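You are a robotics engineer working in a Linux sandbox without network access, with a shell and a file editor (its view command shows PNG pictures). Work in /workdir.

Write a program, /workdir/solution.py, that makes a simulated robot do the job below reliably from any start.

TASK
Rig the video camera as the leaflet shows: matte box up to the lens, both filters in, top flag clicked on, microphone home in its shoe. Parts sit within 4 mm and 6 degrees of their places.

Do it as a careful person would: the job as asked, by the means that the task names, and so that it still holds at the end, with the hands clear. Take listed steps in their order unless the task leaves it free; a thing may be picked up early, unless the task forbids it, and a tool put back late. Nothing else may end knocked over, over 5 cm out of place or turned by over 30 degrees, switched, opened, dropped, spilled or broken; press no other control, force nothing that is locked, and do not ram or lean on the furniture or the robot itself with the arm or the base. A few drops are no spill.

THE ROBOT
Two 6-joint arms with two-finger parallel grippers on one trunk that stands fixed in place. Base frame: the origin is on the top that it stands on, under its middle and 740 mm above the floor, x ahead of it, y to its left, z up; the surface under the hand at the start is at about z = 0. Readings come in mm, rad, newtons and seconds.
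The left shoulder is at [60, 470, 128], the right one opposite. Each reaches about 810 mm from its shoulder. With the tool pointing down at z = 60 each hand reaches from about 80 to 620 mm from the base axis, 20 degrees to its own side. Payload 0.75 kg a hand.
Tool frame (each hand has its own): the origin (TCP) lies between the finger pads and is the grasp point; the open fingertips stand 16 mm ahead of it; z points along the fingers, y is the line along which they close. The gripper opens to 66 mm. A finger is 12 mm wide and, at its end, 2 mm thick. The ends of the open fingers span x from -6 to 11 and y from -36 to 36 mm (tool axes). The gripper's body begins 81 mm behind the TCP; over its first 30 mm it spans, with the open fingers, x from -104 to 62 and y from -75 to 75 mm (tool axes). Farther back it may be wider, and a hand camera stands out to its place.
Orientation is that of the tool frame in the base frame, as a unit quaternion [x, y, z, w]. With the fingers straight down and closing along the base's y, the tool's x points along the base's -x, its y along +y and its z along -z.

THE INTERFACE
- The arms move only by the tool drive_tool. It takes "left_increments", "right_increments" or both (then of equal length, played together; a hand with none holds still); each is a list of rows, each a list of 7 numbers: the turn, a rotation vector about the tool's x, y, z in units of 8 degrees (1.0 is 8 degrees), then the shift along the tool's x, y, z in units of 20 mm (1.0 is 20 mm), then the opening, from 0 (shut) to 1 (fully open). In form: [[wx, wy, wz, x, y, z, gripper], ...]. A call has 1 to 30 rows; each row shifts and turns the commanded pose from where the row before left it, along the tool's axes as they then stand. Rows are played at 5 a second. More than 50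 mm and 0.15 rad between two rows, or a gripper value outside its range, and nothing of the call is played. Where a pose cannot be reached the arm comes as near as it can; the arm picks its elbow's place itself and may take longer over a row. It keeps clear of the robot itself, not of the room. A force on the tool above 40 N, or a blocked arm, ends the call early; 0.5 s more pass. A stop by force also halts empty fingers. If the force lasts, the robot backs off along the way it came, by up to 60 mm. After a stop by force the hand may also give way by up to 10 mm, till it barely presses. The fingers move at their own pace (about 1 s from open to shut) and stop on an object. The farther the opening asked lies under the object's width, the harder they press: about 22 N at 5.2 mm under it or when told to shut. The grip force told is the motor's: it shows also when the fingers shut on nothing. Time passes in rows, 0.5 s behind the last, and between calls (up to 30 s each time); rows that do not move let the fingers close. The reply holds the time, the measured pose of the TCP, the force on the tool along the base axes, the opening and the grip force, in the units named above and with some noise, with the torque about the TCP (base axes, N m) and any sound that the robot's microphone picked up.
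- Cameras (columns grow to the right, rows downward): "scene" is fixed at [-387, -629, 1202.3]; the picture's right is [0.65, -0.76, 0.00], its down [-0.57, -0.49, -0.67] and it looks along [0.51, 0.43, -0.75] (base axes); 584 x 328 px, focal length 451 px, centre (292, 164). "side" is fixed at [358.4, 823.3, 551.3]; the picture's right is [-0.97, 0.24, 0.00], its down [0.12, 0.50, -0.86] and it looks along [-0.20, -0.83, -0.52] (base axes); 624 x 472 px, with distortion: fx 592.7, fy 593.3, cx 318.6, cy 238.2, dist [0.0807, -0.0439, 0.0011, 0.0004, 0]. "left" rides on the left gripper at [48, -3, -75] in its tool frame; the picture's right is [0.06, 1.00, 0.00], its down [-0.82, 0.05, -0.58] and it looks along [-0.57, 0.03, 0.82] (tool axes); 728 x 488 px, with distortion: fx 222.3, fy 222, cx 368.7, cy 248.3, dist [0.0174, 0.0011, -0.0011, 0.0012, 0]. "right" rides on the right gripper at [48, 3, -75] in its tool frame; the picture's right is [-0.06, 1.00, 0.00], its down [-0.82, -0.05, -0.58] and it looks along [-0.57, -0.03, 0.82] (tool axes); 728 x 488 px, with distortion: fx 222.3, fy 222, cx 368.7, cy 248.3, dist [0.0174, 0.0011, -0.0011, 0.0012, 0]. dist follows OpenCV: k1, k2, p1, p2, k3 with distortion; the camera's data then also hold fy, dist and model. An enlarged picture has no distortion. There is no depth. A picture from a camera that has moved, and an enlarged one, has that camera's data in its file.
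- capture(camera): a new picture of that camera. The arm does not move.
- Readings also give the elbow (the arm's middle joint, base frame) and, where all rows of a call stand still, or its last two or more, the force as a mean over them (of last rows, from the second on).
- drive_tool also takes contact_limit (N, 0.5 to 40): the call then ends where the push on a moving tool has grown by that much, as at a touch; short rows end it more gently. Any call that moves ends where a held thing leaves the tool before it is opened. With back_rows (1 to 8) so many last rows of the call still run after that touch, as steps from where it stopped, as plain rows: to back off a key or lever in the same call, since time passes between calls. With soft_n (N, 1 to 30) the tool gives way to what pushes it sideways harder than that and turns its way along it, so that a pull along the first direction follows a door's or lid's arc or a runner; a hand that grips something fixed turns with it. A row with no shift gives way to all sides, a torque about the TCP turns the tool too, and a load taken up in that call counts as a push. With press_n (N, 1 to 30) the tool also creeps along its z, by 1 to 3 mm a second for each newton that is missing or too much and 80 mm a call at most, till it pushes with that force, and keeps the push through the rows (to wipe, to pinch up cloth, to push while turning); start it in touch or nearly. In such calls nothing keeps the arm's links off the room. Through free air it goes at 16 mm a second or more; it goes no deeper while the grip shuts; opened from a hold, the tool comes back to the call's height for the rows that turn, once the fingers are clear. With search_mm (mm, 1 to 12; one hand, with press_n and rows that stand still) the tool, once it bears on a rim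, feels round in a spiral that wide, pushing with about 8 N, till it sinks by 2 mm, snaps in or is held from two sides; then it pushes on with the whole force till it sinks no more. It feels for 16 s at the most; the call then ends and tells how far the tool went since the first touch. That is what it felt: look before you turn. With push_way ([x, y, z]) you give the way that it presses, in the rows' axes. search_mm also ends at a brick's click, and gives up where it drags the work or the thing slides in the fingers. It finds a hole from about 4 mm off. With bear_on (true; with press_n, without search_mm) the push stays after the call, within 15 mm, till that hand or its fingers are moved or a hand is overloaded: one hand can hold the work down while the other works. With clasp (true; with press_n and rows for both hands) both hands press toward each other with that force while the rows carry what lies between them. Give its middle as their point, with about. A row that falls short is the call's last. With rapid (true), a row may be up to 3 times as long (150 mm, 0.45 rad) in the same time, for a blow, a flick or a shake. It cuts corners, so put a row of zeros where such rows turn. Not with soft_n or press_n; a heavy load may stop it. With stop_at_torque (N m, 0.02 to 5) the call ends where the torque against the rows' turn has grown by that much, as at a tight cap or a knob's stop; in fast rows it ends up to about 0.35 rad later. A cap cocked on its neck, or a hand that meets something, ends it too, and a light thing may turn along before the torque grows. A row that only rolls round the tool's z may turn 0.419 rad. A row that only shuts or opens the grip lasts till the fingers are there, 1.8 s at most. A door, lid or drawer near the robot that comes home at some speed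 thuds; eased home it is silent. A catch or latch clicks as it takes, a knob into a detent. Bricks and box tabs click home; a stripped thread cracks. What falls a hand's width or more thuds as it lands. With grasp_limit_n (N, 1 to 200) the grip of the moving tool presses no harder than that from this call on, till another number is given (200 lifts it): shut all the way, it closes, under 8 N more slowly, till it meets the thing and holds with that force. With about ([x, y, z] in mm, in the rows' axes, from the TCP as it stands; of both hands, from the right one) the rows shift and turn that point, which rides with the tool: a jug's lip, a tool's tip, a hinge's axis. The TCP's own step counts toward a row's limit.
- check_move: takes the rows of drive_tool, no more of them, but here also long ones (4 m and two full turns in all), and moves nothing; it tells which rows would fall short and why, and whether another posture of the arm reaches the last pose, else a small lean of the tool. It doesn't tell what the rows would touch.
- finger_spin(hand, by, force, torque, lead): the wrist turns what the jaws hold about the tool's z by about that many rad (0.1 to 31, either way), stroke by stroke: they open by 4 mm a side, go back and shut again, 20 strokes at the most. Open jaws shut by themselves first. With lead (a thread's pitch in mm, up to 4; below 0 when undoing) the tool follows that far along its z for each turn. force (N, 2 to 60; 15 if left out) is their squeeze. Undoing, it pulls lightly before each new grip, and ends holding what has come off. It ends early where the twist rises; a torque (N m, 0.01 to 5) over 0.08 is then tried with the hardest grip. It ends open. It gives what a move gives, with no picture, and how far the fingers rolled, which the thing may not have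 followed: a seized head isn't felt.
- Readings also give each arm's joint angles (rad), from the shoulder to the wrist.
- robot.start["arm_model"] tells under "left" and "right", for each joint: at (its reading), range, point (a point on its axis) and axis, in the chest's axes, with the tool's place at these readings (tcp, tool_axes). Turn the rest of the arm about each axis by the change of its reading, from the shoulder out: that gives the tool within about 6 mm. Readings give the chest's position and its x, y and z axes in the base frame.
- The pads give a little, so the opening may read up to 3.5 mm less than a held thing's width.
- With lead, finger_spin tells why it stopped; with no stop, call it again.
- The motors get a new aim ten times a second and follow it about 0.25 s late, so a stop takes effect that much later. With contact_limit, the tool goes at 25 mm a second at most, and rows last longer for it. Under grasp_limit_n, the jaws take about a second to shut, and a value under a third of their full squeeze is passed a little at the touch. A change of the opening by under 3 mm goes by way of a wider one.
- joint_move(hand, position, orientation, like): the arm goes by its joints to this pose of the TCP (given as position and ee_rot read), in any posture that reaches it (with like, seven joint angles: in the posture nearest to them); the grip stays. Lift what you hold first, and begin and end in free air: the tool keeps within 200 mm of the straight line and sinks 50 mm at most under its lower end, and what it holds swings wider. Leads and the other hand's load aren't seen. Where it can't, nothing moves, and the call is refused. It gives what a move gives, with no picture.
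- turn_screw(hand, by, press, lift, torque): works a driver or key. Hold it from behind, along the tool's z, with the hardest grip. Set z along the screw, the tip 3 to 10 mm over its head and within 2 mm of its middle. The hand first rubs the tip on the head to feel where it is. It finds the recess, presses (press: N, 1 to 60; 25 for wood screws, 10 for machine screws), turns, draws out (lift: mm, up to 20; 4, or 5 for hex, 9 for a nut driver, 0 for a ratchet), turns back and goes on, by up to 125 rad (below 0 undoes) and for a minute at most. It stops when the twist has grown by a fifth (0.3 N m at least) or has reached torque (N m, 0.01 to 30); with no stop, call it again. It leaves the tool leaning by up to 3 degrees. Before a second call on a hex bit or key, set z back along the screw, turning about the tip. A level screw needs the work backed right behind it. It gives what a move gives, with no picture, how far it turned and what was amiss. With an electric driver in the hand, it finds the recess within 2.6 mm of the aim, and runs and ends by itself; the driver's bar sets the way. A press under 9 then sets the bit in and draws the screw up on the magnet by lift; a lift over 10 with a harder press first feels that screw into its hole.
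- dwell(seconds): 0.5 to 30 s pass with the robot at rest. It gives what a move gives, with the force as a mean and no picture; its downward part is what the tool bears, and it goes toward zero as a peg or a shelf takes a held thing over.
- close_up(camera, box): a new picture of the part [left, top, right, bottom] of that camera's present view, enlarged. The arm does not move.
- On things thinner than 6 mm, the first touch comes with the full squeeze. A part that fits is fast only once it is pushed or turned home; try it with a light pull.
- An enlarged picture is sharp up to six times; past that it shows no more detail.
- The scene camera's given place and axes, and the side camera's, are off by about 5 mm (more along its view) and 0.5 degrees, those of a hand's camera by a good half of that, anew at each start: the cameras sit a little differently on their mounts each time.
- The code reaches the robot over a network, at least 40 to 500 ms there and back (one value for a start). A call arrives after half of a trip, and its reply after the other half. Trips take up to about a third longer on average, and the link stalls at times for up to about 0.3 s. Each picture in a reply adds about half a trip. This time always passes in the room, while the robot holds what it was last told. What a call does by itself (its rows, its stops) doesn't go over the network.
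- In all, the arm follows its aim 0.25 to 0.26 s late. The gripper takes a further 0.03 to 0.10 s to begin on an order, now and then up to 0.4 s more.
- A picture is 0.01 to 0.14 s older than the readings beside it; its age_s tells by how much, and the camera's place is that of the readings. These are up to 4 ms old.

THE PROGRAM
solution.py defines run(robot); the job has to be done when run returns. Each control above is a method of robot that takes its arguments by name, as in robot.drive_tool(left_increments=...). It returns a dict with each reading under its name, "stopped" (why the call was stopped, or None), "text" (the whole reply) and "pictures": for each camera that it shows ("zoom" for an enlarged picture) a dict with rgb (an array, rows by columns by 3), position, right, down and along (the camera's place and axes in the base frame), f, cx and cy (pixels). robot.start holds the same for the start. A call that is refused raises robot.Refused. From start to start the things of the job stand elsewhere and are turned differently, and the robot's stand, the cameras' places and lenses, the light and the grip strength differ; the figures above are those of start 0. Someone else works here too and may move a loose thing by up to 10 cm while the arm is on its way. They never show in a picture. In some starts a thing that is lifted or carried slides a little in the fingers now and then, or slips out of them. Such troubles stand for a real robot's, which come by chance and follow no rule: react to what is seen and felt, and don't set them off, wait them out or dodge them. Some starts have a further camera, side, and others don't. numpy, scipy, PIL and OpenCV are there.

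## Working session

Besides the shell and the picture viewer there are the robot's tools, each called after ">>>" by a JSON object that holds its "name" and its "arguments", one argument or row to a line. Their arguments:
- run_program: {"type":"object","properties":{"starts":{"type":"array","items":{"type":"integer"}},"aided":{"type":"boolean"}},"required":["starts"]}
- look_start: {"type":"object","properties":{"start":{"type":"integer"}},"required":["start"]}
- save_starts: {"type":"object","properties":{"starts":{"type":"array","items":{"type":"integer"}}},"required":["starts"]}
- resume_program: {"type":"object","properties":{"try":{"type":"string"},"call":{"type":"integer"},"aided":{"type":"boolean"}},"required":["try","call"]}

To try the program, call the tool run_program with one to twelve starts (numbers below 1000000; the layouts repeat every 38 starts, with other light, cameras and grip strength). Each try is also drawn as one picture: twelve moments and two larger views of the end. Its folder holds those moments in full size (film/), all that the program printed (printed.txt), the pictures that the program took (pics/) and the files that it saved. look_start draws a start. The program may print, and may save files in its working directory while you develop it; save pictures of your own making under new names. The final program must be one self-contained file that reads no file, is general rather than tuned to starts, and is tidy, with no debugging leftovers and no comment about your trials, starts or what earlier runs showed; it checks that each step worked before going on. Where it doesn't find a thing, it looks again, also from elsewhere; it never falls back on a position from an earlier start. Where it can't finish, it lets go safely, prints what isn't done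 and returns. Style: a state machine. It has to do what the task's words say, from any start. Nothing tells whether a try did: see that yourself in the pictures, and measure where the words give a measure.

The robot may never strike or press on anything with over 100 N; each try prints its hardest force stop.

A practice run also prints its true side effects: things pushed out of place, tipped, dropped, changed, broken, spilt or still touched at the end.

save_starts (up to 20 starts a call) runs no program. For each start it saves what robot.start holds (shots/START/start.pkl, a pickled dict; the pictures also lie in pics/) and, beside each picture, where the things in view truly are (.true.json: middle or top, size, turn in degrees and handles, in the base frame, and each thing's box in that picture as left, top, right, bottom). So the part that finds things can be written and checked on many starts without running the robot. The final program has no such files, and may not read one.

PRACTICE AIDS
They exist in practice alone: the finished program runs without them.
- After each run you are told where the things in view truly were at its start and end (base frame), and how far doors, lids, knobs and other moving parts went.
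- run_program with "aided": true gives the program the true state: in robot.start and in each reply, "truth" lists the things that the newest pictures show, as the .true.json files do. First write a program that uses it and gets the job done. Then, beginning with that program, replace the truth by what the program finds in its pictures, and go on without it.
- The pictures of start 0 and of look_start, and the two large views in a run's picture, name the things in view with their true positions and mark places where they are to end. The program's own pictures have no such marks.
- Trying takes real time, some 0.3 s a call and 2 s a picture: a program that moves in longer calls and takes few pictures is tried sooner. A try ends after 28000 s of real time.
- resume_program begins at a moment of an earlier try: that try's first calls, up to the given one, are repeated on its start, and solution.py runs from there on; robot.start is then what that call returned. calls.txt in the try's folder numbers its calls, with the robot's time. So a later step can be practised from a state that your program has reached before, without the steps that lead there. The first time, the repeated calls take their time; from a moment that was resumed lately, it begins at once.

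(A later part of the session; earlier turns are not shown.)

```bash
cd /workdir && ls src exp tools && wc -l src/* && cat src/m_job.py
```

```text
exp:
base0.py
collect1.py
devwrap.py
e1.py
e2.py
e3.py
e4.py
e5.py
f1.py
ident.py
job.py
pick.py
setup.py

src:
a_geom.py
b_shape.py
c_models.py
d_image.py
e_arm.py
f_world.py
g_search.py
g_vision.py
h_plan.py
j_hands.py
k_find.py
l_fit.py
m_job.py

tools:
ba.py
ba_box.pkl
ba_flag.pkl
ba_mic.pkl
ba_red.pkl
ba_rig.pkl
bd.sh
bl.py
build.sh
dev.py
dims_box.json
dims_flag.json
dims_mic.json
dims_rig.json
dims_stand.json
ed.py
find1.py
finger.py
fitdims.py
grips.py
ident.py
ident2.py
jl.py
kin.py
kin2.py
mont.py
ortho.py
ov.py
paints.py
pm.py
pm2.py
poses_box.pkl
poses_flag.pkl
poses_mic.pkl
poses_rig.pkl
poses_stand.pkl
show1.py
slips.py
table.py
views.py
   97 src/a_geom.py
  167 src/b_shape.py
  139 src/c_models.py
  141 src/d_image.py
  155 src/e_arm.py
  250 src/f_world.py
   93 src/g_search.py
   68 src/g_vision.py
  105 src/h_plan.py
  197 src/j_hands.py
  105 src/k_find.py
  114 src/l_fit.py
  219 src/m_job.py
 1850 total
# --------------------------------------------------------------------- job

class Job:
    """The state machine: each state does one step, checks it, and returns the next state or raises a Setback."""

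    def __init__(self, robot):
        self.robot = robot
        self.arms = {hand: Arm(robot, hand) for hand in OTHER}
        self.world = World(self.arms)
        self.vision = Vision(robot, self.world)
        self.hands = Hands(self.world, self.vision)
        self.finder = Finder(self.hands)
        self.name = self.work = self.origin = None
        self.flag_fast = self.reviewed = False
        self.attempts, self.setbacks = dict.fromkeys(PARTS, 0), 0

    def run(self):
        state = self.survey
        while state:
            try:
                state = state()
            except (Setback, self.robot.Refused) as setback:
                print(f'{state.__name__}: {setback}')
                self.setbacks += 1
                state = self.report if state == self.give_up else self.recover if self.setbacks < 16 else self.give_up

    def mounted(self, name):
        return name in self.world.things() and self.world.parent[name] == PLACES[name][0]

    def seated(self, name, mm=2.2):
        miss = self.hands.miss(name)
        return self.mounted(name) and norm(miss[:3]) < mm and norm(miss[3:]) < 5 * DEG and (name != 'flag' or self.flag_fast)

    def holding(self):
        return self.work is not None and self.world.parent[self.work.name] == self.work.hand

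    def lose(self, name):
        self.world.lost.add(self.world.root(name))

    def eye_part(self):
        """Has the working hand's camera confirm the part where it lies."""
        parent = self.world.parent[self.name]
        return self.name in self.vision.look(self.work.hand, [parent, self.name] if parent in SHAPES else [self.name])

    def eye_load(self):
        """Measures how the part sits in the hand."""
        work = self.work
        self.world.loosen(self.name, spread6(1.5, 3), work.grip @ shift(*PAD))
        if not work.held() or not any(self.vision.look(camera, [self.name]) for camera in (work.hand, *self.vision.fixed)):
            raise Setback(f'the {TITLES[self.name]} is not held as it should be')

    def let_go(self, parent):
        """Opens the hand on a part that rests on `parent`, and draws back from it."""
        work = self.work
        work.arm.grip(min(work.part.opening, work.part.width + (6 if work.name == 'blue' else 10)))
        self.world.attach(work.name, parent)
        self.world.loosen(work.name, spread6(1.5, 1.5), shift(*SHAPES[work.name].middle))
        self.hands.glide(work.hand, backed(self.world.where(work.hand), 45), pace=6, free=False)
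        work.arm.opening = Arm.FULL_GAP

    # States

    def survey(self):
        for hand in self.arms:
            self.hands.park(hand)
        self.finder.find(('leaflet', 'rig', 'red', 'blue', 'box', 'mic', 'flag'))
        if 'rig' in self.world.lost:
            raise Setback('the video camera was not found')
        for hand in self.arms:
            self.hands.park(hand)
            self.vision.look(hand, ['rig'])
            self.vision.look(hand, [name for name in self.world.things() if name != 'leaflet'])
        return self.choose

    def choose(self):
        """Picks the first part, in the leaflet's order, that is not in its place."""
        self.name = next((name for name in PARTS if not self.seated(name, 2.2 if self.attempts[name] < 3 else 3.5)), None)
        if self.name is None:
            return self.report if self.reviewed else self.review
        self.attempts[self.name] += 1
        if self.attempts[self.name] > 7:
            return self.give_up
        if self.name == 'box' and self.mounted('flag'):
            self.name = 'flag'
        self.reviewed = False
        if not self.finder.find(['rig', self.name]):
            raise Setback(f'the {TITLES[self.name]} or the video camera was not found')
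        return self.approach

    def approach(self):
        self.work = work = Fitting(self.hands, self.name, *self.hands.choose_grip(self.name))
        self.hands.park(OTHER[work.hand])
        work.arm.opening = work.part.opening
        self.hands.goto(work.hand, self.world.joints_for(work.hand, backed(self.world.where(self.name) @ work.grip, 60)))
        for height, pace in ((22, 7), (0, 3), (0, 0)):
            if not self.eye_part():
                return self.relocate
            target = backed(self.world.where(self.name) @ work.grip, height)
            if pace:
                self.hands.glide(work.hand, target, pace=pace)
        self.hands.trim(work.hand, target, np.eye(4), spread6((1.2, 0.8, 1.2), 0.7))
        return self.grasp

    def relocate(self):
        """The part is not where it was: backs off and looks for it afresh."""
        hand = self.work.hand
        self.hands.glide(hand, backed(self.world.where(self.name) @ self.work.grip, 70), pace=7)
        self.lose(self.name)
        self.finder.spot(hand, [self.name])
        for camera in self.vision.fixed:
            self.finder.spot(camera, [self.name])
        return self.choose

    def grasp(self):
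        work, world, mounted = self.work, self.world, self.mounted(self.name)
        work.arm.grip(0)
        work.arm.clicked = False
        self.origin = world.parent[self.name], world.value[self.name]
        world.attach(self.name, work.hand)
        self.eye_load()
        return self.observe if mounted else self.lift

    def lift(self):
        work = self.work
        work.move(shift(z=LIFT) @ self.world.where(work.hand), pace=3)
        self.eye_load()
        return self.carry

    def carry(self):
        work, free = self.work, OTHER[self.work.hand]
        if not any(self.vision.look(camera, ['rig']) for camera in (free, *self.vision.fixed, work.hand)):
            self.lose('rig')
        if not self.finder.find(['rig'], [free]):
            raise Setback('the video camera was not found')
        self.hands.park(free)
        above = 12 * (self.name == 'mic')
        self.hands.goto(work.hand, self.world.joints_for(work.hand, shift(z=above) @ work.goal(-14)))
        self.eye_load()
        work.look(work.hand)
        return self.observe

    def observe(self):
        work = self.work
        reserved = [self.world.joints_for(work.hand, work.goal(work.part.slide))]
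        self.hands.watch(OTHER[work.hand], self.name, self.hands.home(self.name, work.part.slide + 4), reserved)
        work.inspect()
        if not work.engaged():
            work.line_up(-3.5)
        return self.insert

    def insert(self):
        work = self.work
        if work.engaged() and work.depth() > work.part.slide - 3:
            return self.seat
        if work.balks > 14:
            raise Setback(f'the {TITLES[self.name]} does not go in')
        work.advance()
        return self.insert

    def seat(self):
        work = self.work
        for attempt in range(7):
            waiting = self.name == 'flag' and not self.flag_fast
            work.press(2 + attempt * (2.0 if waiting else 0.3))
            self.flag_fast |= self.name == 'flag' and work.arm.clicked
            if work.depth() > work.part.slide - 1.2 and work.box_gap() < 1.2 and (self.flag_fast or not waiting):
                break
        return self.release

    def release(self):
        self.let_go(self.work.host)
        self.work.inspect()
        return self.choose

    def review(self):
        """Looks the finished rig over once more, and takes the hands away."""
        for name in PARTS:
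            self.world.loosen(name, spread6(0.1 + 2 * abs(PARTS[name].way), 0.2))
        for camera in (*self.arms, *self.vision.fixed):
            self.vision.look(camera, ['rig', *PARTS])
        for hand in self.arms:
            self.hands.park(hand)
        self.reviewed = True
        return self.choose

    def recover(self):
        """After a setback: goes on with a part that is still held, else starts afresh."""
        work = self.work
        if self.holding() and work.held():
            if work.engaged():
                work.withdraw()
            self.work = Fitting(self.hands, work.name, work.hand, work.grip)
            return self.carry
        if self.holding():
            self.let_go(None)
            self.lose(work.name)
        return self.survey

    def give_up(self):
        """Sets down what is held, where it has entered or where it came from, and takes the hands away."""
        work = self.work
        if self.holding():
            parent, place = (work.host, None) if work.engaged() else self.origin
            if work.held() and place is not None:
                target = self.world.where(parent) @ place @ self.world.where(work.hand, work.name)
                self.hands.goto(work.hand, self.world.joints_for(work.hand, shift(z=LIFT) @ target))
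                work.move(target)
            self.let_go(parent)
        for hand in self.arms:
            self.hands.park(hand)
        return self.report

    def report(self):
        undone = [TITLES[name] for name in PARTS if not self.seated(name, 4)]
        print('Not in place: ' + ', '.join(undone) if undone else 'The video camera is rigged.')


def run(robot):
    Job(robot).run()
```

```bash
cd /workdir && cat src/j_hands.py src/k_find.py
```

```text
# ------------------------------------------------------------------- parts

PAD = np.array([3.5, 0, 12])
LIFT = 40

# The tool's pose on a part, the width between the pads, the opening to come with, and whether it serves for fitting.
Grip = collections.namedtuple('Grip', 'pose width opening fits')


def grips(point, closing, width, opening, fits=True, step=4):
    """Grips with the pads at `point`, leaning every way about the line along which they close."""
    frames = [rot(lean * DEG * closing) @ np.c_[np.cross(Z, side * closing), side * closing, -Z]
              for lean in range(-180, 180, step) for side in (1, -1)]
    return [Grip(pose(R, point - R @ PAD), width, opening, fits) for R in frames]


def backed(T, mm):
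    """A tool pose drawn back and up by so much."""
    return shift(*(mm * unit(Z - T[:3, 2]))) @ T


class Part:
    """How a part is held, which of its directions may be up when it is set down, and how it goes into its place.

    It slides along its axis `way` for `slide` mm, with the middle or a corner of its nose, `lead`, going first.
    It is canted by the rotation vector `cant` till, `bite` mm in, the whole nose has entered.
    """

    def __init__(self, holds, ups, way, slide, nose, bite, lead=0 * X, cant=0 * X):
        self.grips, self.ups = holds, ups
        self.way, self.slide, self.bite, self.cant = way, slide, bite, cant
        self.nose, self.lead = np.array(nose, float), nose + lead
        self.across = np.eye(3)[way == 0]


BOX_GRIPS = grips((0, 0, 134.5), X, 55.8, 66) + [
    grip for side in (-1, 1) for x, y, width in ((19, 44.5, 3), (-20, 35.5, 21))
    for grip in grips((x, y * side, 100), Y, width, width + 18, False, 10)]
MIC_GRIPS = [grip._replace(pose=shift(z=30) @ turn(roll * DEG * X) @ grip.pose)
             for roll in range(-105, 106, 15) for grip in grips((-10, 0, -5), Y, 23.1, 42, step=6)]
PARTS = {'box': Part(BOX_GRIPS, [Z, Y, -Y], -X, 65.95, (-27.95, 0, 15.85), 6),
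         'red': Part(grips((0, -21, 96.5), Y, 26, 42), [Z], -Z, 81, (0, 0, 0), 7, -37 * Y, 3 * DEG * X),
         'blue': Part(grips((0, 21, 96.5), Y, 26, 42), [Z], -Z, 81, (0, 0, 0), 7, 37 * Y, -3 * DEG * X),
         'flag': Part(grips((-26.5, 0, 7.5), Y, 41.8, 58), [Z, X], -Z, 8.15, (-26.5, 0, 0), 3),
         'mic': Part(MIC_GRIPS, [Z], X, 30, (17.9, 0, 1.7), 5)}


class Hands:
    """Motions of the two hands, guided by the estimate."""

    def __init__(self, world, vision):
        self.world, self.vision, self.arms = world, vision, world.arms

    def goto(self, hand, q):
        stations = Room(self.world, hand).route(q)
        if stations is None:
            raise Setback(f'no free way for the {hand} arm')
        self.arms[hand].travel(stations)

    def lookout(self, hand, bearing=20, radius=200):
        """A high posture that looks down on the table, turned inward by the bearing; by default that of rest."""
        arm = self.arms[hand]
        inward = -bearing * DEG * np.sign(arm.shoulder[1])
        return arm.inverse(shift(*arm.shoulder) @ turn(inward * Z) @ pose(rot(np.pi * Y), (radius, 0, 130 + 0.2 * radius)))

    def park(self, hand):
        if abs(self.arms[hand].q - self.lookout(hand)).max() > 0.05:
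            self.goto(hand, self.lookout(hand))

    def stations(self, hand, poses):
        found, A = [], self.world.where(hand)
        for B in poses:
            step = offset(inv(A) @ B)
            n = int(max(norm(step[:3]) / 10, norm(step[3:]) / 0.08)) + 1
            found += [self.world.joints_for(hand, A @ nudge(step * k / n)) for k in range(1, n + 1)]
            A = B
        return found

    def glide(self, hand, *poses, **manner):
        """Moves the hand along straight lines through the poses."""
        return self.arms[hand].creep(self.stations(hand, poses), **manner)

    def trim(self, hand, goal, frame, tolerance, tries=5, free=True):
        """Nudges the fewest joints till a frame that rides with the hand is within the tolerances of its goal."""
        arm = self.arms[hand]
        for _ in range(tries):
            T, axes, points = self.world.hand_frames(hand, arm.q)
            miss = offset(inv(T @ frame) @ goal @ frame) / tolerance
            if abs(miss).max() < 1:
                return
            J = adjoint(inv(T @ frame)) @ np.r_[np.cross(points, axes).T, axes.T] / tolerance[:, None]
            steps = [np.linalg.solve((J * used).T @ (J * used) + np.eye(6) / 0.03 ** 2, (J * used).T @ miss)
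                     for used in corners(*[(0, 1)] * 6)[1:]]
            best = min(steps, key=lambda step: norm(miss - J @ step) ** 2 + 0.5 * np.count_nonzero(step))
            arm.creep([arm.q + best], free=free)

    def home(self, name, out=0.0):
        """A part's place on the rig, or so far short of it."""
        host, place = PLACES[name]
        return self.world.where(host) @ place @ shift(*(-out * PARTS[name].way))

    def miss(self, name):
        """How far a part's middle is from its place, in the axes of that place: a shift and a turn."""
        middle = shift(*SHAPES[name].middle)
        return offset(inv(self.home(name) @ middle) @ self.world.where(name) @ middle)

    def lead(self, name):
        """Where a part's leading point is, counted from its place."""
        return apply(inv(self.home(name)) @ self.world.where(name), PARTS[name].lead) - PARTS[name].lead

    def depth(self, name):
        """How far a part has gone in."""
        return PARTS[name].slide + self.lead(name) @ PARTS[name].way

    def engaged(self, name):
        part, depth = PARTS[name], self.depth(name)
        return (1.5 < depth < part.slide + 5 and norm(part.across @ self.lead(name)) < 3.5 + 0.05 * depth
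                and norm(self.miss(name)[3:]) < 0.3)

    def best_grip(self, name, options, there, before):
        """Of these hands and grips, that with most room and least stretch for taking a part by `before` to `there`."""
        world, here, rated, best = self.world, self.world.where(name), [], (-np.inf, None)
        for hand, grip in options:
            arm, poses = self.arms[hand], [T @ grip.pose for T in (here, there, shift(z=LIFT) @ here, before)]
            if max(T[2, 2] for T in poses) < 0.05:
                qs = np.array([world.joints_for(hand, T) for T in poses])
                leeway, lean = min(arm.leeway(q) for q in qs), np.arccos(np.clip([-T[2, 2] for T in poses], -1, 1))
                if leeway > 0:
                    bend = np.minimum(qs[:, 2] - arm.crook, 1.1)
                    rated.append((min(leeway, 0.25) + bend @ [0.2, 0, 0, 0.5] - 0.2 * lean.mean(), hand, grip, qs))
        for ease, hand, grip, qs in sorted(rated, key=lambda entry: -entry[0]):
            if ease < best[0]:
                break
            clear = min(Room(world, hand, gap, alone=True).clearance(q) for gap, q in zip((grip.opening, grip.width + 6), qs))
            score = ease - 0.06 * max(7 - clear, 0)
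            if clear > -2.5 and score > best[0]:
                best = score, (hand, grip)
        return best[1]

    def choose_grip(self, name):
        options = [(hand, grip) for hand in self.arms for grip in PARTS[name].grips if grip.fits]
        return self.best_grip(name, options, self.home(name), self.home(name, PARTS[name].slide + 8))

    def choose_layover(self, name):
        """A hand, a grip and a free place on the table at which to set a part down more as it has to sit."""
        world, shape, here, home = self.world, SHAPES[name], self.world.where(name), self.home(name)

        def awry(T):
            return 3 * np.arccos(np.clip(T[2, 2], -1, 1)) + norm(rotvec(inv(home) @ T))

        spots, choices = corners(range(120, 481, 60), range(-480, 481, 60), [15]), []
        for other, T in [(TRUNK, np.eye(4))] + [(SHAPES[thing], world.where(thing)) for thing in world.things() if thing != name]:
            spots = spots[other.depth(apply(inv(T), spots)) < -shape.reach - 40]
        for hand, arm in self.arms.items():
            postures = [(grip, world.joints_for(hand, here @ grip.pose)) for grip in PARTS[name].grips if (here @ grip.pose)[2, 2] < 0]
            options = [(hand, grip) for grip, q in postures
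                       if arm.leeway(q) > 0 and Room(world, hand, grip.opening, alone=True).clearance(q) > -2.5]
            handy = norm(spots - arm.shoulder - 340 * unit(home[:3, 3] - arm.shoulder + 200 * X))
            for k, up, yaw in itertools.product(np.argsort(handy)[:6], PARTS[name].ups, range(0, 360, 20)):
                T = shift(*spots[k, :2]) @ turn(yaw * DEG * Z) @ shape.resting(up)
                choices.append((awry(T) + 0.003 * handy[k], T, options[::1 + len(options) // 40]))
        for _, T, options in sorted(choices, key=lambda choice: choice[0]):
            chosen = self.best_grip(name, options, T, shift(z=LIFT) @ T)
            if chosen:
                return chosen, T
        raise Setback(f'the {TITLES[name]} cannot be gripped as it lies')

    def watch(self, hand, name, T, reserved):
        """Brings a free hand to where its camera best adds to what the other sees of a part at T and its place."""
        world, part, host, holder = self.world, PARTS[name], PLACES[name][0], OTHER[hand]
        nose, across = apply(T, part.nose), T[:3, :3] @ part.across.T
        scene = [(SHAPES[thing], world.where(thing), world.blockers(thing, holder, hand)) for thing in (name, host)]

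        def knowledge(C):
            ray = nose - C[:3, 3]
            covariance = np.outer(ray, ray) * 0.005 ** 2
            for shape, B, blockers in scene:
                lens = Lens(5 * norm(ray), centre=300 - 5 * norm(ray) * Lens(1, centre=(0, 0)).project(apply(inv(C), nose)))
                sight = Sight(lens, shape, inv(C) @ B, seen_from(C, blockers), most=150, spacing=14)
                J = sight.across @ adjoint(inv(B) @ shift(*nose)) / sight.scale[:, None] / (0.4 + 0.002 * norm(ray))
                covariance += np.linalg.inv(J.T @ (J * sight.weight[:, None]) + np.diag(spread6(2, 0.4) ** -2))[:3, :3]
                covariance += np.eye(3) / (1 + len(sight))
            return np.linalg.inv(covariance)

        known = 0.3 * knowledge(world.where(eye_of(holder)))
        room = Room(world, hand, reserved=reserved)
        for distances in ((140, 190, 250), (330, 420, 520)):
            views = [(np.trace(across.T @ np.linalg.inv(known + knowledge(C)) @ across), q)
                     for q, C in room.viewpoints(nose, distances)]
            for _, q in sorted(views, key=lambda view: view[0]):
                stations = room.route(q, thorough=False) if room.clearance(q) > 20 else None
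                if stations is not None:
                    self.arms[hand].travel(stations)
                    return True
        return False


# ----------------------------------------------------------------- finding

class Finder:
    """Finds things whose places are not known."""

    LOOKOUTS = ((20, 200), (65, 200), (-20, 200), (45, 360), (0, 340), (80, 320))

    def __init__(self, hands):
        self.hands, self.world, self.vision = hands, hands.world, hands.vision
        self.fallen = {}

    def lose(self, name):
        """The thing, with all that it stands in or bears, is elsewhere on the table."""
        self.world.lost.add(self.world.root(name))

    def drop(self, name):
        """The part has come loose where it was last seen, and may lie any way up."""
        self.world.attach(name, None)
        self.fallen[name] = self.world.where(name)
        self.lose(name)

    def rests(self, name):
        """The likely ways for a thing to lie, and at what heights."""
        if name not in self.fallen:
            return [self.world.where(name, self.world.root(name))]
        shape, last = SHAPES[name], self.fallen[name]
        height = max(apply(last, shape.points)[:, 2].min(), 1)
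        return ([shift(z=-fall) @ last for fall in np.arange(height, -15, -25)]
                + [shift(z=level) @ shape.resting(up) for up in (Z, X, -X, Y, -Y, -Z) for level in (0, 160) if level < height + 40])

    def suppose(self, name, T):
        """Puts a thing, with all that it stands in or bears, at T, and leaves open what the table does not fix."""
        world, root = self.world, self.world.root(name)
        B = T @ world.where(root, name)
        world.put(root, B, np.zeros(6))
        spread = spread6((80, 80, 40), 20) if root in self.fallen else spread6((80, 80, 0.4), (0.05, 0.05, 20))
        world.loosen(root, spread, pose(B[:3, :3].T, SHAPES[root].middle))
        world.lost.discard(root)

    def trials(self, search, camera, name, poses):
        """Fits of the thing near the first few of the poses that differ."""
        shape, fits, fallen = SHAPES[name], [], name in self.fallen
        marks = np.array([apply(T, corners(*zip(shape.low, shape.high))).ravel() for T in poses])
        for k in distinct(marks, 1.2 * shape.reach, 10 if fallen else 5):
            self.suppose(name, poses[k])
            ray = apply(inv(poses[k]), search.camera[:3, 3]) - shape.middle
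            within = np.c_[np.diag(spread6(3 + 0.05 * shape.reach, 7 if fallen else 5)), np.r_[0.06 * ray, 0, 0, 0]]
            fits.append(self.world.fit(search.picture, eye_of(camera), name, within=within))
            self.lose(name)
        return fits

    def examine(self, camera, name, middle, table):
        """Enlarges a place and takes the thing to be there if one pose of it clearly fits."""
        shape, fallen = SHAPES[name], name in self.fallen
        picture = self.vision.shoot(camera, middle + (shape.reach + 35) * directions(30))
        if picture is None:
            return False
        search = Search(self.world, picture, eye_of(camera), name, table)

        def best_of(starts):
            fits = self.trials(search, camera, name, search.sweep(starts, 0.3 if fallen else 0.45))
            say('EXAM', camera, name, middle.round(), len(starts), *['%.2f,%.2f,%.2f:%s' % (f.quality, search.stain(f.T, unseen=0.6)[0], Sight(picture, shape, f.T, search.blockers).share, judge(name, search.camera @ f.T)) for f in sorted(fits, key=lambda f: -f.quality)[:4]])  # DEV
            return [fit for fit in fits if fit.quality > (0.62 if name in ('rig', 'box') else 0.7)
                    and search.stain(fit.T, unseen=0.6)[0] > 0.55 and Sight(picture, shape, fit.T, search.blockers).share > 0.55
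                    and apply(search.camera @ fit.T, shape.points)[:, 2].min() > -30]

        good = best_of(search.in_line(self.rests(name), middle))
        if fallen and not any(fit.quality > 0.78 for fit in good):
            good += best_of([search.centred(upright(up), middle) for up in directions(120)])
        if good:
            best = max(good, key=lambda fit: fit.merit + 0.2 * search.stain(fit.T)[0])
            self.suppose(name, search.camera @ best.guess)
            self.world.absorb(best, eye_of(camera), name)
        return bool(good)

    def spot(self, camera, names):
        """Looks for those of the things that are lost, with one camera as it stands."""
        picture = None
        for name in names:
            if name in self.world.things():
                continue
            picture = picture or self.vision.shoot(camera)
            search, middle = Search(self.world, picture, eye_of(camera), name), SHAPES[name].middle
            last = [apply(self.fallen[name], middle) - 20 * Z] if name in self.fallen else []
            starts = search.all_over(self.rests(name), *[point[:2, None] + (-200, 200) for point in last])
            middles = np.array([apply(T, middle) for T in search.sweep(starts)])
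            for point in [middles[k] for k in distinct(middles, 70, 2)] + last:
                if self.examine(camera, name, point, search.table):
                    break

    def find(self, names, hands=tuple(OTHER)):
        """Looks for lost things with the fixed cameras, then with these hands' cameras from one place after another."""
        for camera in self.vision.fixed:
            self.spot(camera, names)
        for lookout, hand in itertools.product(self.LOOKOUTS, hands):
            if set(names) <= set(self.world.things()):
                break
            room, q = Room(self.world, hand), self.hands.lookout(hand, *lookout)
            stations = room.route(q) if room.clearance(q) > 20 else None
            if stations is not None:
                self.world.arms[hand].travel(stations)
                self.spot(hand, names)
        return set(names) <= set(self.world.things())
```

```bash
cd /workdir && cat src/l_fit.py exp/job.py exp/devwrap.py tools/build.sh tools/bd.sh
```

```text
# ----------------------------------------------------------------- fitting

class Fitting:
    """One part in one hand, on its way into its place."""

    def __init__(self, hands, name, hand, grip):
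        self.hands, self.world, self.vision = hands, hands.world, hands.vision
        self.name, self.hand, self.grip = name, hand, grip
        self.part, self.host, self.arm = PARTS[name], PLACES[name][0], hands.arms[hand]
        self.balks, self.stuck, self.aside = 0, False, np.zeros(2)

    def held(self):
        return self.arm.opening == 0 and max(self.grip.width - 5, 0.7) < self.arm.gap < self.grip.width + 4

    def depth(self):
        return self.hands.depth(self.name)

    def engaged(self):
        return self.hands.engaged(self.name)

    def box_gap(self):
        """How far the box that takes this part stands from the lens."""
        return self.hands.miss('box')[0] if self.host == 'box' else 0.0

    def goal(self, depth, aside=(0, 0)):
        """The hand's pose for the part to be so far in. A part that is in the box draws the box toward the lens."""
        part, place = self.part, self.hands.home(self.name)
        if self.host == 'box' and self.engaged():
            draw = np.clip(self.box_gap() + 0.3, 0, 0.5 + 4 * self.depth() / part.slide)
            place = place @ shift(-draw)
            if self.depth() > part.bite:
                place = self.hands.home('box', max(self.box_gap() - draw, -0.5)) @ PLACES[self.name][1]
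        cant = part.cant * np.clip(2 - depth / (part.bite + 3), 0, 1)
        lead = part.lead + (depth - part.slide) * part.way + aside @ part.across
        return place @ shift(*lead) @ turn(cant) @ shift(*-part.lead) @ self.world.where(self.hand, self.name)

    def move(self, *poses, pace=2.0, force=np.zeros(3)):
        """Glides through the poses and pushes with the force, given in the part's axes, at its leading point."""
        push = self.hands.home(self.name)[:3, :3] @ force, apply(self.world.where(self.name, self.hand), self.part.lead)
        stopped = self.hands.glide(self.hand, *poses, pace=pace, free=False, push=push)
        if stopped or not self.held():
            raise Setback(stopped or f'the {TITLES[self.name]} is no longer in the hand')

    def look(self, camera):
        """Looks at the nose and its opening, or at the whole part once the nose is in; tells what was seen."""
        shape, own = SHAPES[self.name], camera == self.hand
        if self.depth() > self.part.bite or (own and self.name == 'box'):
            spans = np.c_[shape.low - 20, shape.high + 20]
        else:
            spans = self.part.nose[:, None] + np.outer([28, shape.high[1] + 24, 28], [-1, 1])
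        names = [self.name, self.host][::1 if own else -1] + ['rig'] * (self.host == 'box')
        return self.vision.look(camera, names, apply(self.world.where(self.name), corners(*spans)))

    def inspect(self):
        """Measures the part against what takes it, allowing that all of them have given a little."""
        world, seen = self.world, []
        world.loosen(self.name, spread6(0.3, (0.5, 1.2, 0.5)), self.grip.pose @ shift(*PAD))
        world.unsettle('rig', 0.2, 0.1)
        if self.host == 'box':
            world.loosen('box', spread6((1.0, 0.1, 0.1), (0.1, 0.4, 0.3)), shift(-8, 0, 16))
        for camera in (self.hand, OTHER[self.hand], *self.vision.fixed):
            seen += self.look(camera)
            if min(seen.count(self.name), seen.count(self.host)) > 1:
                break
        for name in (self.name, self.host):
            if name not in seen:
                raise Setback(f'the {TITLES[name]} is not where it should be')
        if self.engaged() and self.depth() > 25:
            guided = pose(None, world.where(self.name, self.host)[:3, 3])
            world.correct(self.name, self.host, guided, np.diag([0, 0, 0, 1, 1, 1]) * self.depth() ** 2)

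    def line_up(self, depth):
        self.move(self.goal(depth, self.aside))
        self.inspect()
        lead = self.world.where(self.name, self.hand) @ shift(*self.part.lead)
        tolerance = spread6(0.4 + 1.5 * abs(self.part.way), 0.6)
        self.hands.trim(self.hand, self.goal(depth, self.aside), lead, tolerance, 5 if depth < 0 else 2, depth < -2)

    def probe(self, depth):
        """Goes on to that depth and pushes lightly while circling."""
        self.move(self.goal(depth, self.aside), pace=1.2)
        swing, force = min(0.7 + 0.3 * self.balks, 1.8), min(1.5 + 0.25 * self.balks, 3.0)
        circles = [self.goal(depth, self.aside + swing * np.sin(a / 4) * np.array([np.cos(a), np.sin(a)]))
                   for a in np.linspace(0, 4 * np.pi, 11)]
        self.move(*circles, pace=0.8, force=force * self.part.way)

    def advance(self):
        """One step further in: by feel at the opening or where the part sticks, else in a longer stride."""
        part, before = self.part, max(self.depth(), 0)
        if before < part.bite or self.stuck:
            stride = 1.5
            self.probe(before + stride)
        else:
            stride = min(before + 4, 18, part.slide - before)
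            self.move(self.goal(before + stride))
        self.inspect()
        self.stuck = self.depth() - before < max(1, 0.4 * stride) or not (self.engaged() or self.depth() < 1.5)
        if self.stuck and self.depth() < part.slide - 3:
            self.balks += 1
            self.aside = np.array([np.cos(2.4 * self.balks), np.sin(2.4 * self.balks)]) * (self.balks > 3)
            self.line_up(self.depth() - 2 if self.engaged() else -3.5)

    def press(self, force):
        """Pushes the part home, and eases off again."""
        self.move(self.goal(self.part.slide + 1), pace=1, force=force * self.part.way)
        self.move(self.goal(self.part.slide), pace=1)
        self.inspect()

    def withdraw(self):
        """Draws the part back out of its opening."""
        for depth in np.arange(self.depth() - 8, -18, -10):
            self.move(self.goal(depth))


def err(F):
    n=shift(*F.part.lead);return 'd%.1f '%F.depth()+six(inv(F.hands.home(F.name)@n)@F.world.where(F.name)@n)+(' box '+six(F.hands.miss('box')) if F.host=='box' else '')
_ins=Fitting.inspect
def _ins2(F):
    _ins(F);say(' err',err(F),'grip',six(inv(F.grip)@F.world.where(F.hand,F.name)) if F.world.parent[F.name]==F.hand else '','b%d'%F.balks)
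Fitting.inspect=_ins2
def _state(n):
    f=getattr(Job,n)
    def g(s):
        if n!='insert': snap()
        say('STATE',n,s.name,*((s.work.hand,'gap',s.work.arm.gap,six(inv(s.work.grip)@s.world.where(s.work.hand,s.work.name))) if s.holding() and n!='insert' else ()))
        try: r=f(s)
        except (Setback,s.robot.Refused) as e: say('SETBACK',e);raise
        if n=='release': Dev.out.append('%s b%d %.1f'%(s.name,s.work.balks,s.hands.miss('box')[0]))
        if n=='relocate': Dev.out.append('RELOC')
        if n=='report': print(*Dev.out,sep='; ')
        return r
    g.__name__=n;setattr(Job,n,g)
Dev.out=[]
_names=list(Job.__dict__)
for _n in _names[_names.index('survey'):]:
    if not _n.startswith('_'): _state(_n)
run=wrap(run)

# ======== dev
import pickle, time
np.set_printoptions(suppress=True, precision=2, linewidth=200)
TRUE={'video camera':'rig','matte box':'box','red filter':'red','blue filter':'blue','top flag':'flag','orange microphone':'mic','filter stand':'stand','leaflet':'leaflet'}
def truepose(t): return pose(rot(Z*t['yaw']*DEG),[t['centre'][0],t['centre'][1],t['foot_top_z'][0]])
class Dev:
    calls=[];fits=[];lines=[];t=0;truth={}
def say(*a):
    Dev.lines.append(f'[{len(Dev.calls)} {Dev.t:.0f}s] '+' '.join(f'{x:.2f}' if isinstance(x,float) else str(x) for x in a))
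def six(d):
    if np.ndim(d)==2: d=offset(d)
    return '('+' '.join(f'{x:.1f}' for x in d[:3])+' | '+' '.join(f'{x/DEG:.1f}' for x in d[3:])+')'
def _strip(r):
    return {**r,'pictures':{k:{a:b for a,b in v.items() if a!='rgb'} for k,v in r['pictures'].items()}}
class Tap:
    def __init__(s,robot): s.r=robot;s.start=robot.start;s.Refused=robot.Refused;Dev.truth.update({TRUE.get(t["name"]):t for t in robot.start.get("truth") or []})
    def __getattr__(s,n):
        def f(**k):
            r=getattr(s.r,n)(**k);Dev.calls.append((n,k,_strip(r)));Dev.t=r.get('t',Dev.t)
            for t in r.get('truth') or []: Dev.truth[TRUE.get(t['name'])]=t
            extra=[l for l in r['text'].split('\n') if not l.startswith(('t:','left_','right_','chest','left joints','right joints'))]
            if n=='drive_tool' and (r['stopped'] or extra): say('REPLY',r['stopped'],extra)
            return r
        return f
def _key(w,sh):
    for k,v in {**SHAPES,'LIMB':LIMB,'PEDESTAL':PEDESTAL,'TRUNK':TRUNK,**{round(a.gap):w.shape(h) for h,a in w.arms.items()}}.items():
        if v is sh: return k
_trim=Hands.trim
def _trim2(self,hand,goal,frame,tol,tries=5,free=True):
    o=[]
    for k in range(tries+1):
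        m=offset(inv(goal@frame)@self.world.where(hand)@frame);o.append(six(m))
        if abs(m/tol).max()<1 or k==tries: break
        _trim(self,hand,goal,frame,tol,1,free)
    say(' trim',*o)
Hands.trim=_trim2
_fit=World.fit
def _fit2(self,picture,eye,name,*a,**k):
    f=_fit(self,picture,eye,name,*a,**k)
    if f.count>=12 and 'within' not in k:
        s=Sight(picture,f.shape,f.T,f.blockers)
        Dev.fits.append(dict(call=getattr(picture,'call',len(Dev.calls)),eye=eye,name=name,T=f.T,guess=f.guess,q=f.quality,n=f.count,uv=np.float16(s.uv),gaps={h:a.gap for h,a in self.arms.items()},blockers=[(_key(self,b[0]),b[1],b[2]) for b in f.blockers]))
        m=shift(*f.shape.middle)
        say('  fit',eye[:-4],name,f'q{f.quality:.2f} n{f.count} s{f.surprise:.0f}',six(inv(f.guess@m)@f.T@m),'WIDE' if a or k else '')
    return f
World.fit=_fit2
_pinit=Picture.__init__
def _pinit2(self,data): _pinit(self,data);self.call=len(Dev.calls)
Picture.__init__=_pinit2
_winit=World.__init__
def _winit2(self,arms): _winit(self,arms);Dev.world=self
World.__init__=_winit2
Dev.snaps={}
def snap():
    w=Dev.world;Dev.snaps[len(Dev.calls)]=pickle.dumps(({k:v for k,v in w.__dict__.items() if k!='arms'},{h:{k:v for k,v in a.__dict__.items() if k!='robot'} for h,a in w.arms.items()}))
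def wrap(main):
    def run(robot):
        import traceback
        t=time.process_time()
        try: main(Tap(robot))
        except Exception: say(traceback.format_exc());print(traceback.format_exc()[-600:])
        snap();pickle.dump(Dev.snaps,open('snaps.pkl','wb'))
        say('cpu',time.process_time()-t)
        open('log.txt','w').write('\n'.join(Dev.lines)+'\n');pickle.dump((_strip(robot.start),Dev.calls,Dev.fits),open('log.pkl','wb'))
    return run
def judge(name,T):
    if name not in Dev.truth: return '?'
    A=truepose(Dev.truth[name]);m=SHAPES[name].middle
    return '%.0f/%.0f'%(norm(apply(A,m)-apply(T,m)),norm(rotvec(inv(A)@T))/DEG)
#!/bin/bash
# build.sh [dev files...]
cd /workdir; cat src/*.py "$@" > solution.py; python3 -m py_compile solution.py && wc -l solution.py
#!/bin/bash
/workdir/tools/build.sh exp/devwrap.py exp/job.py
```

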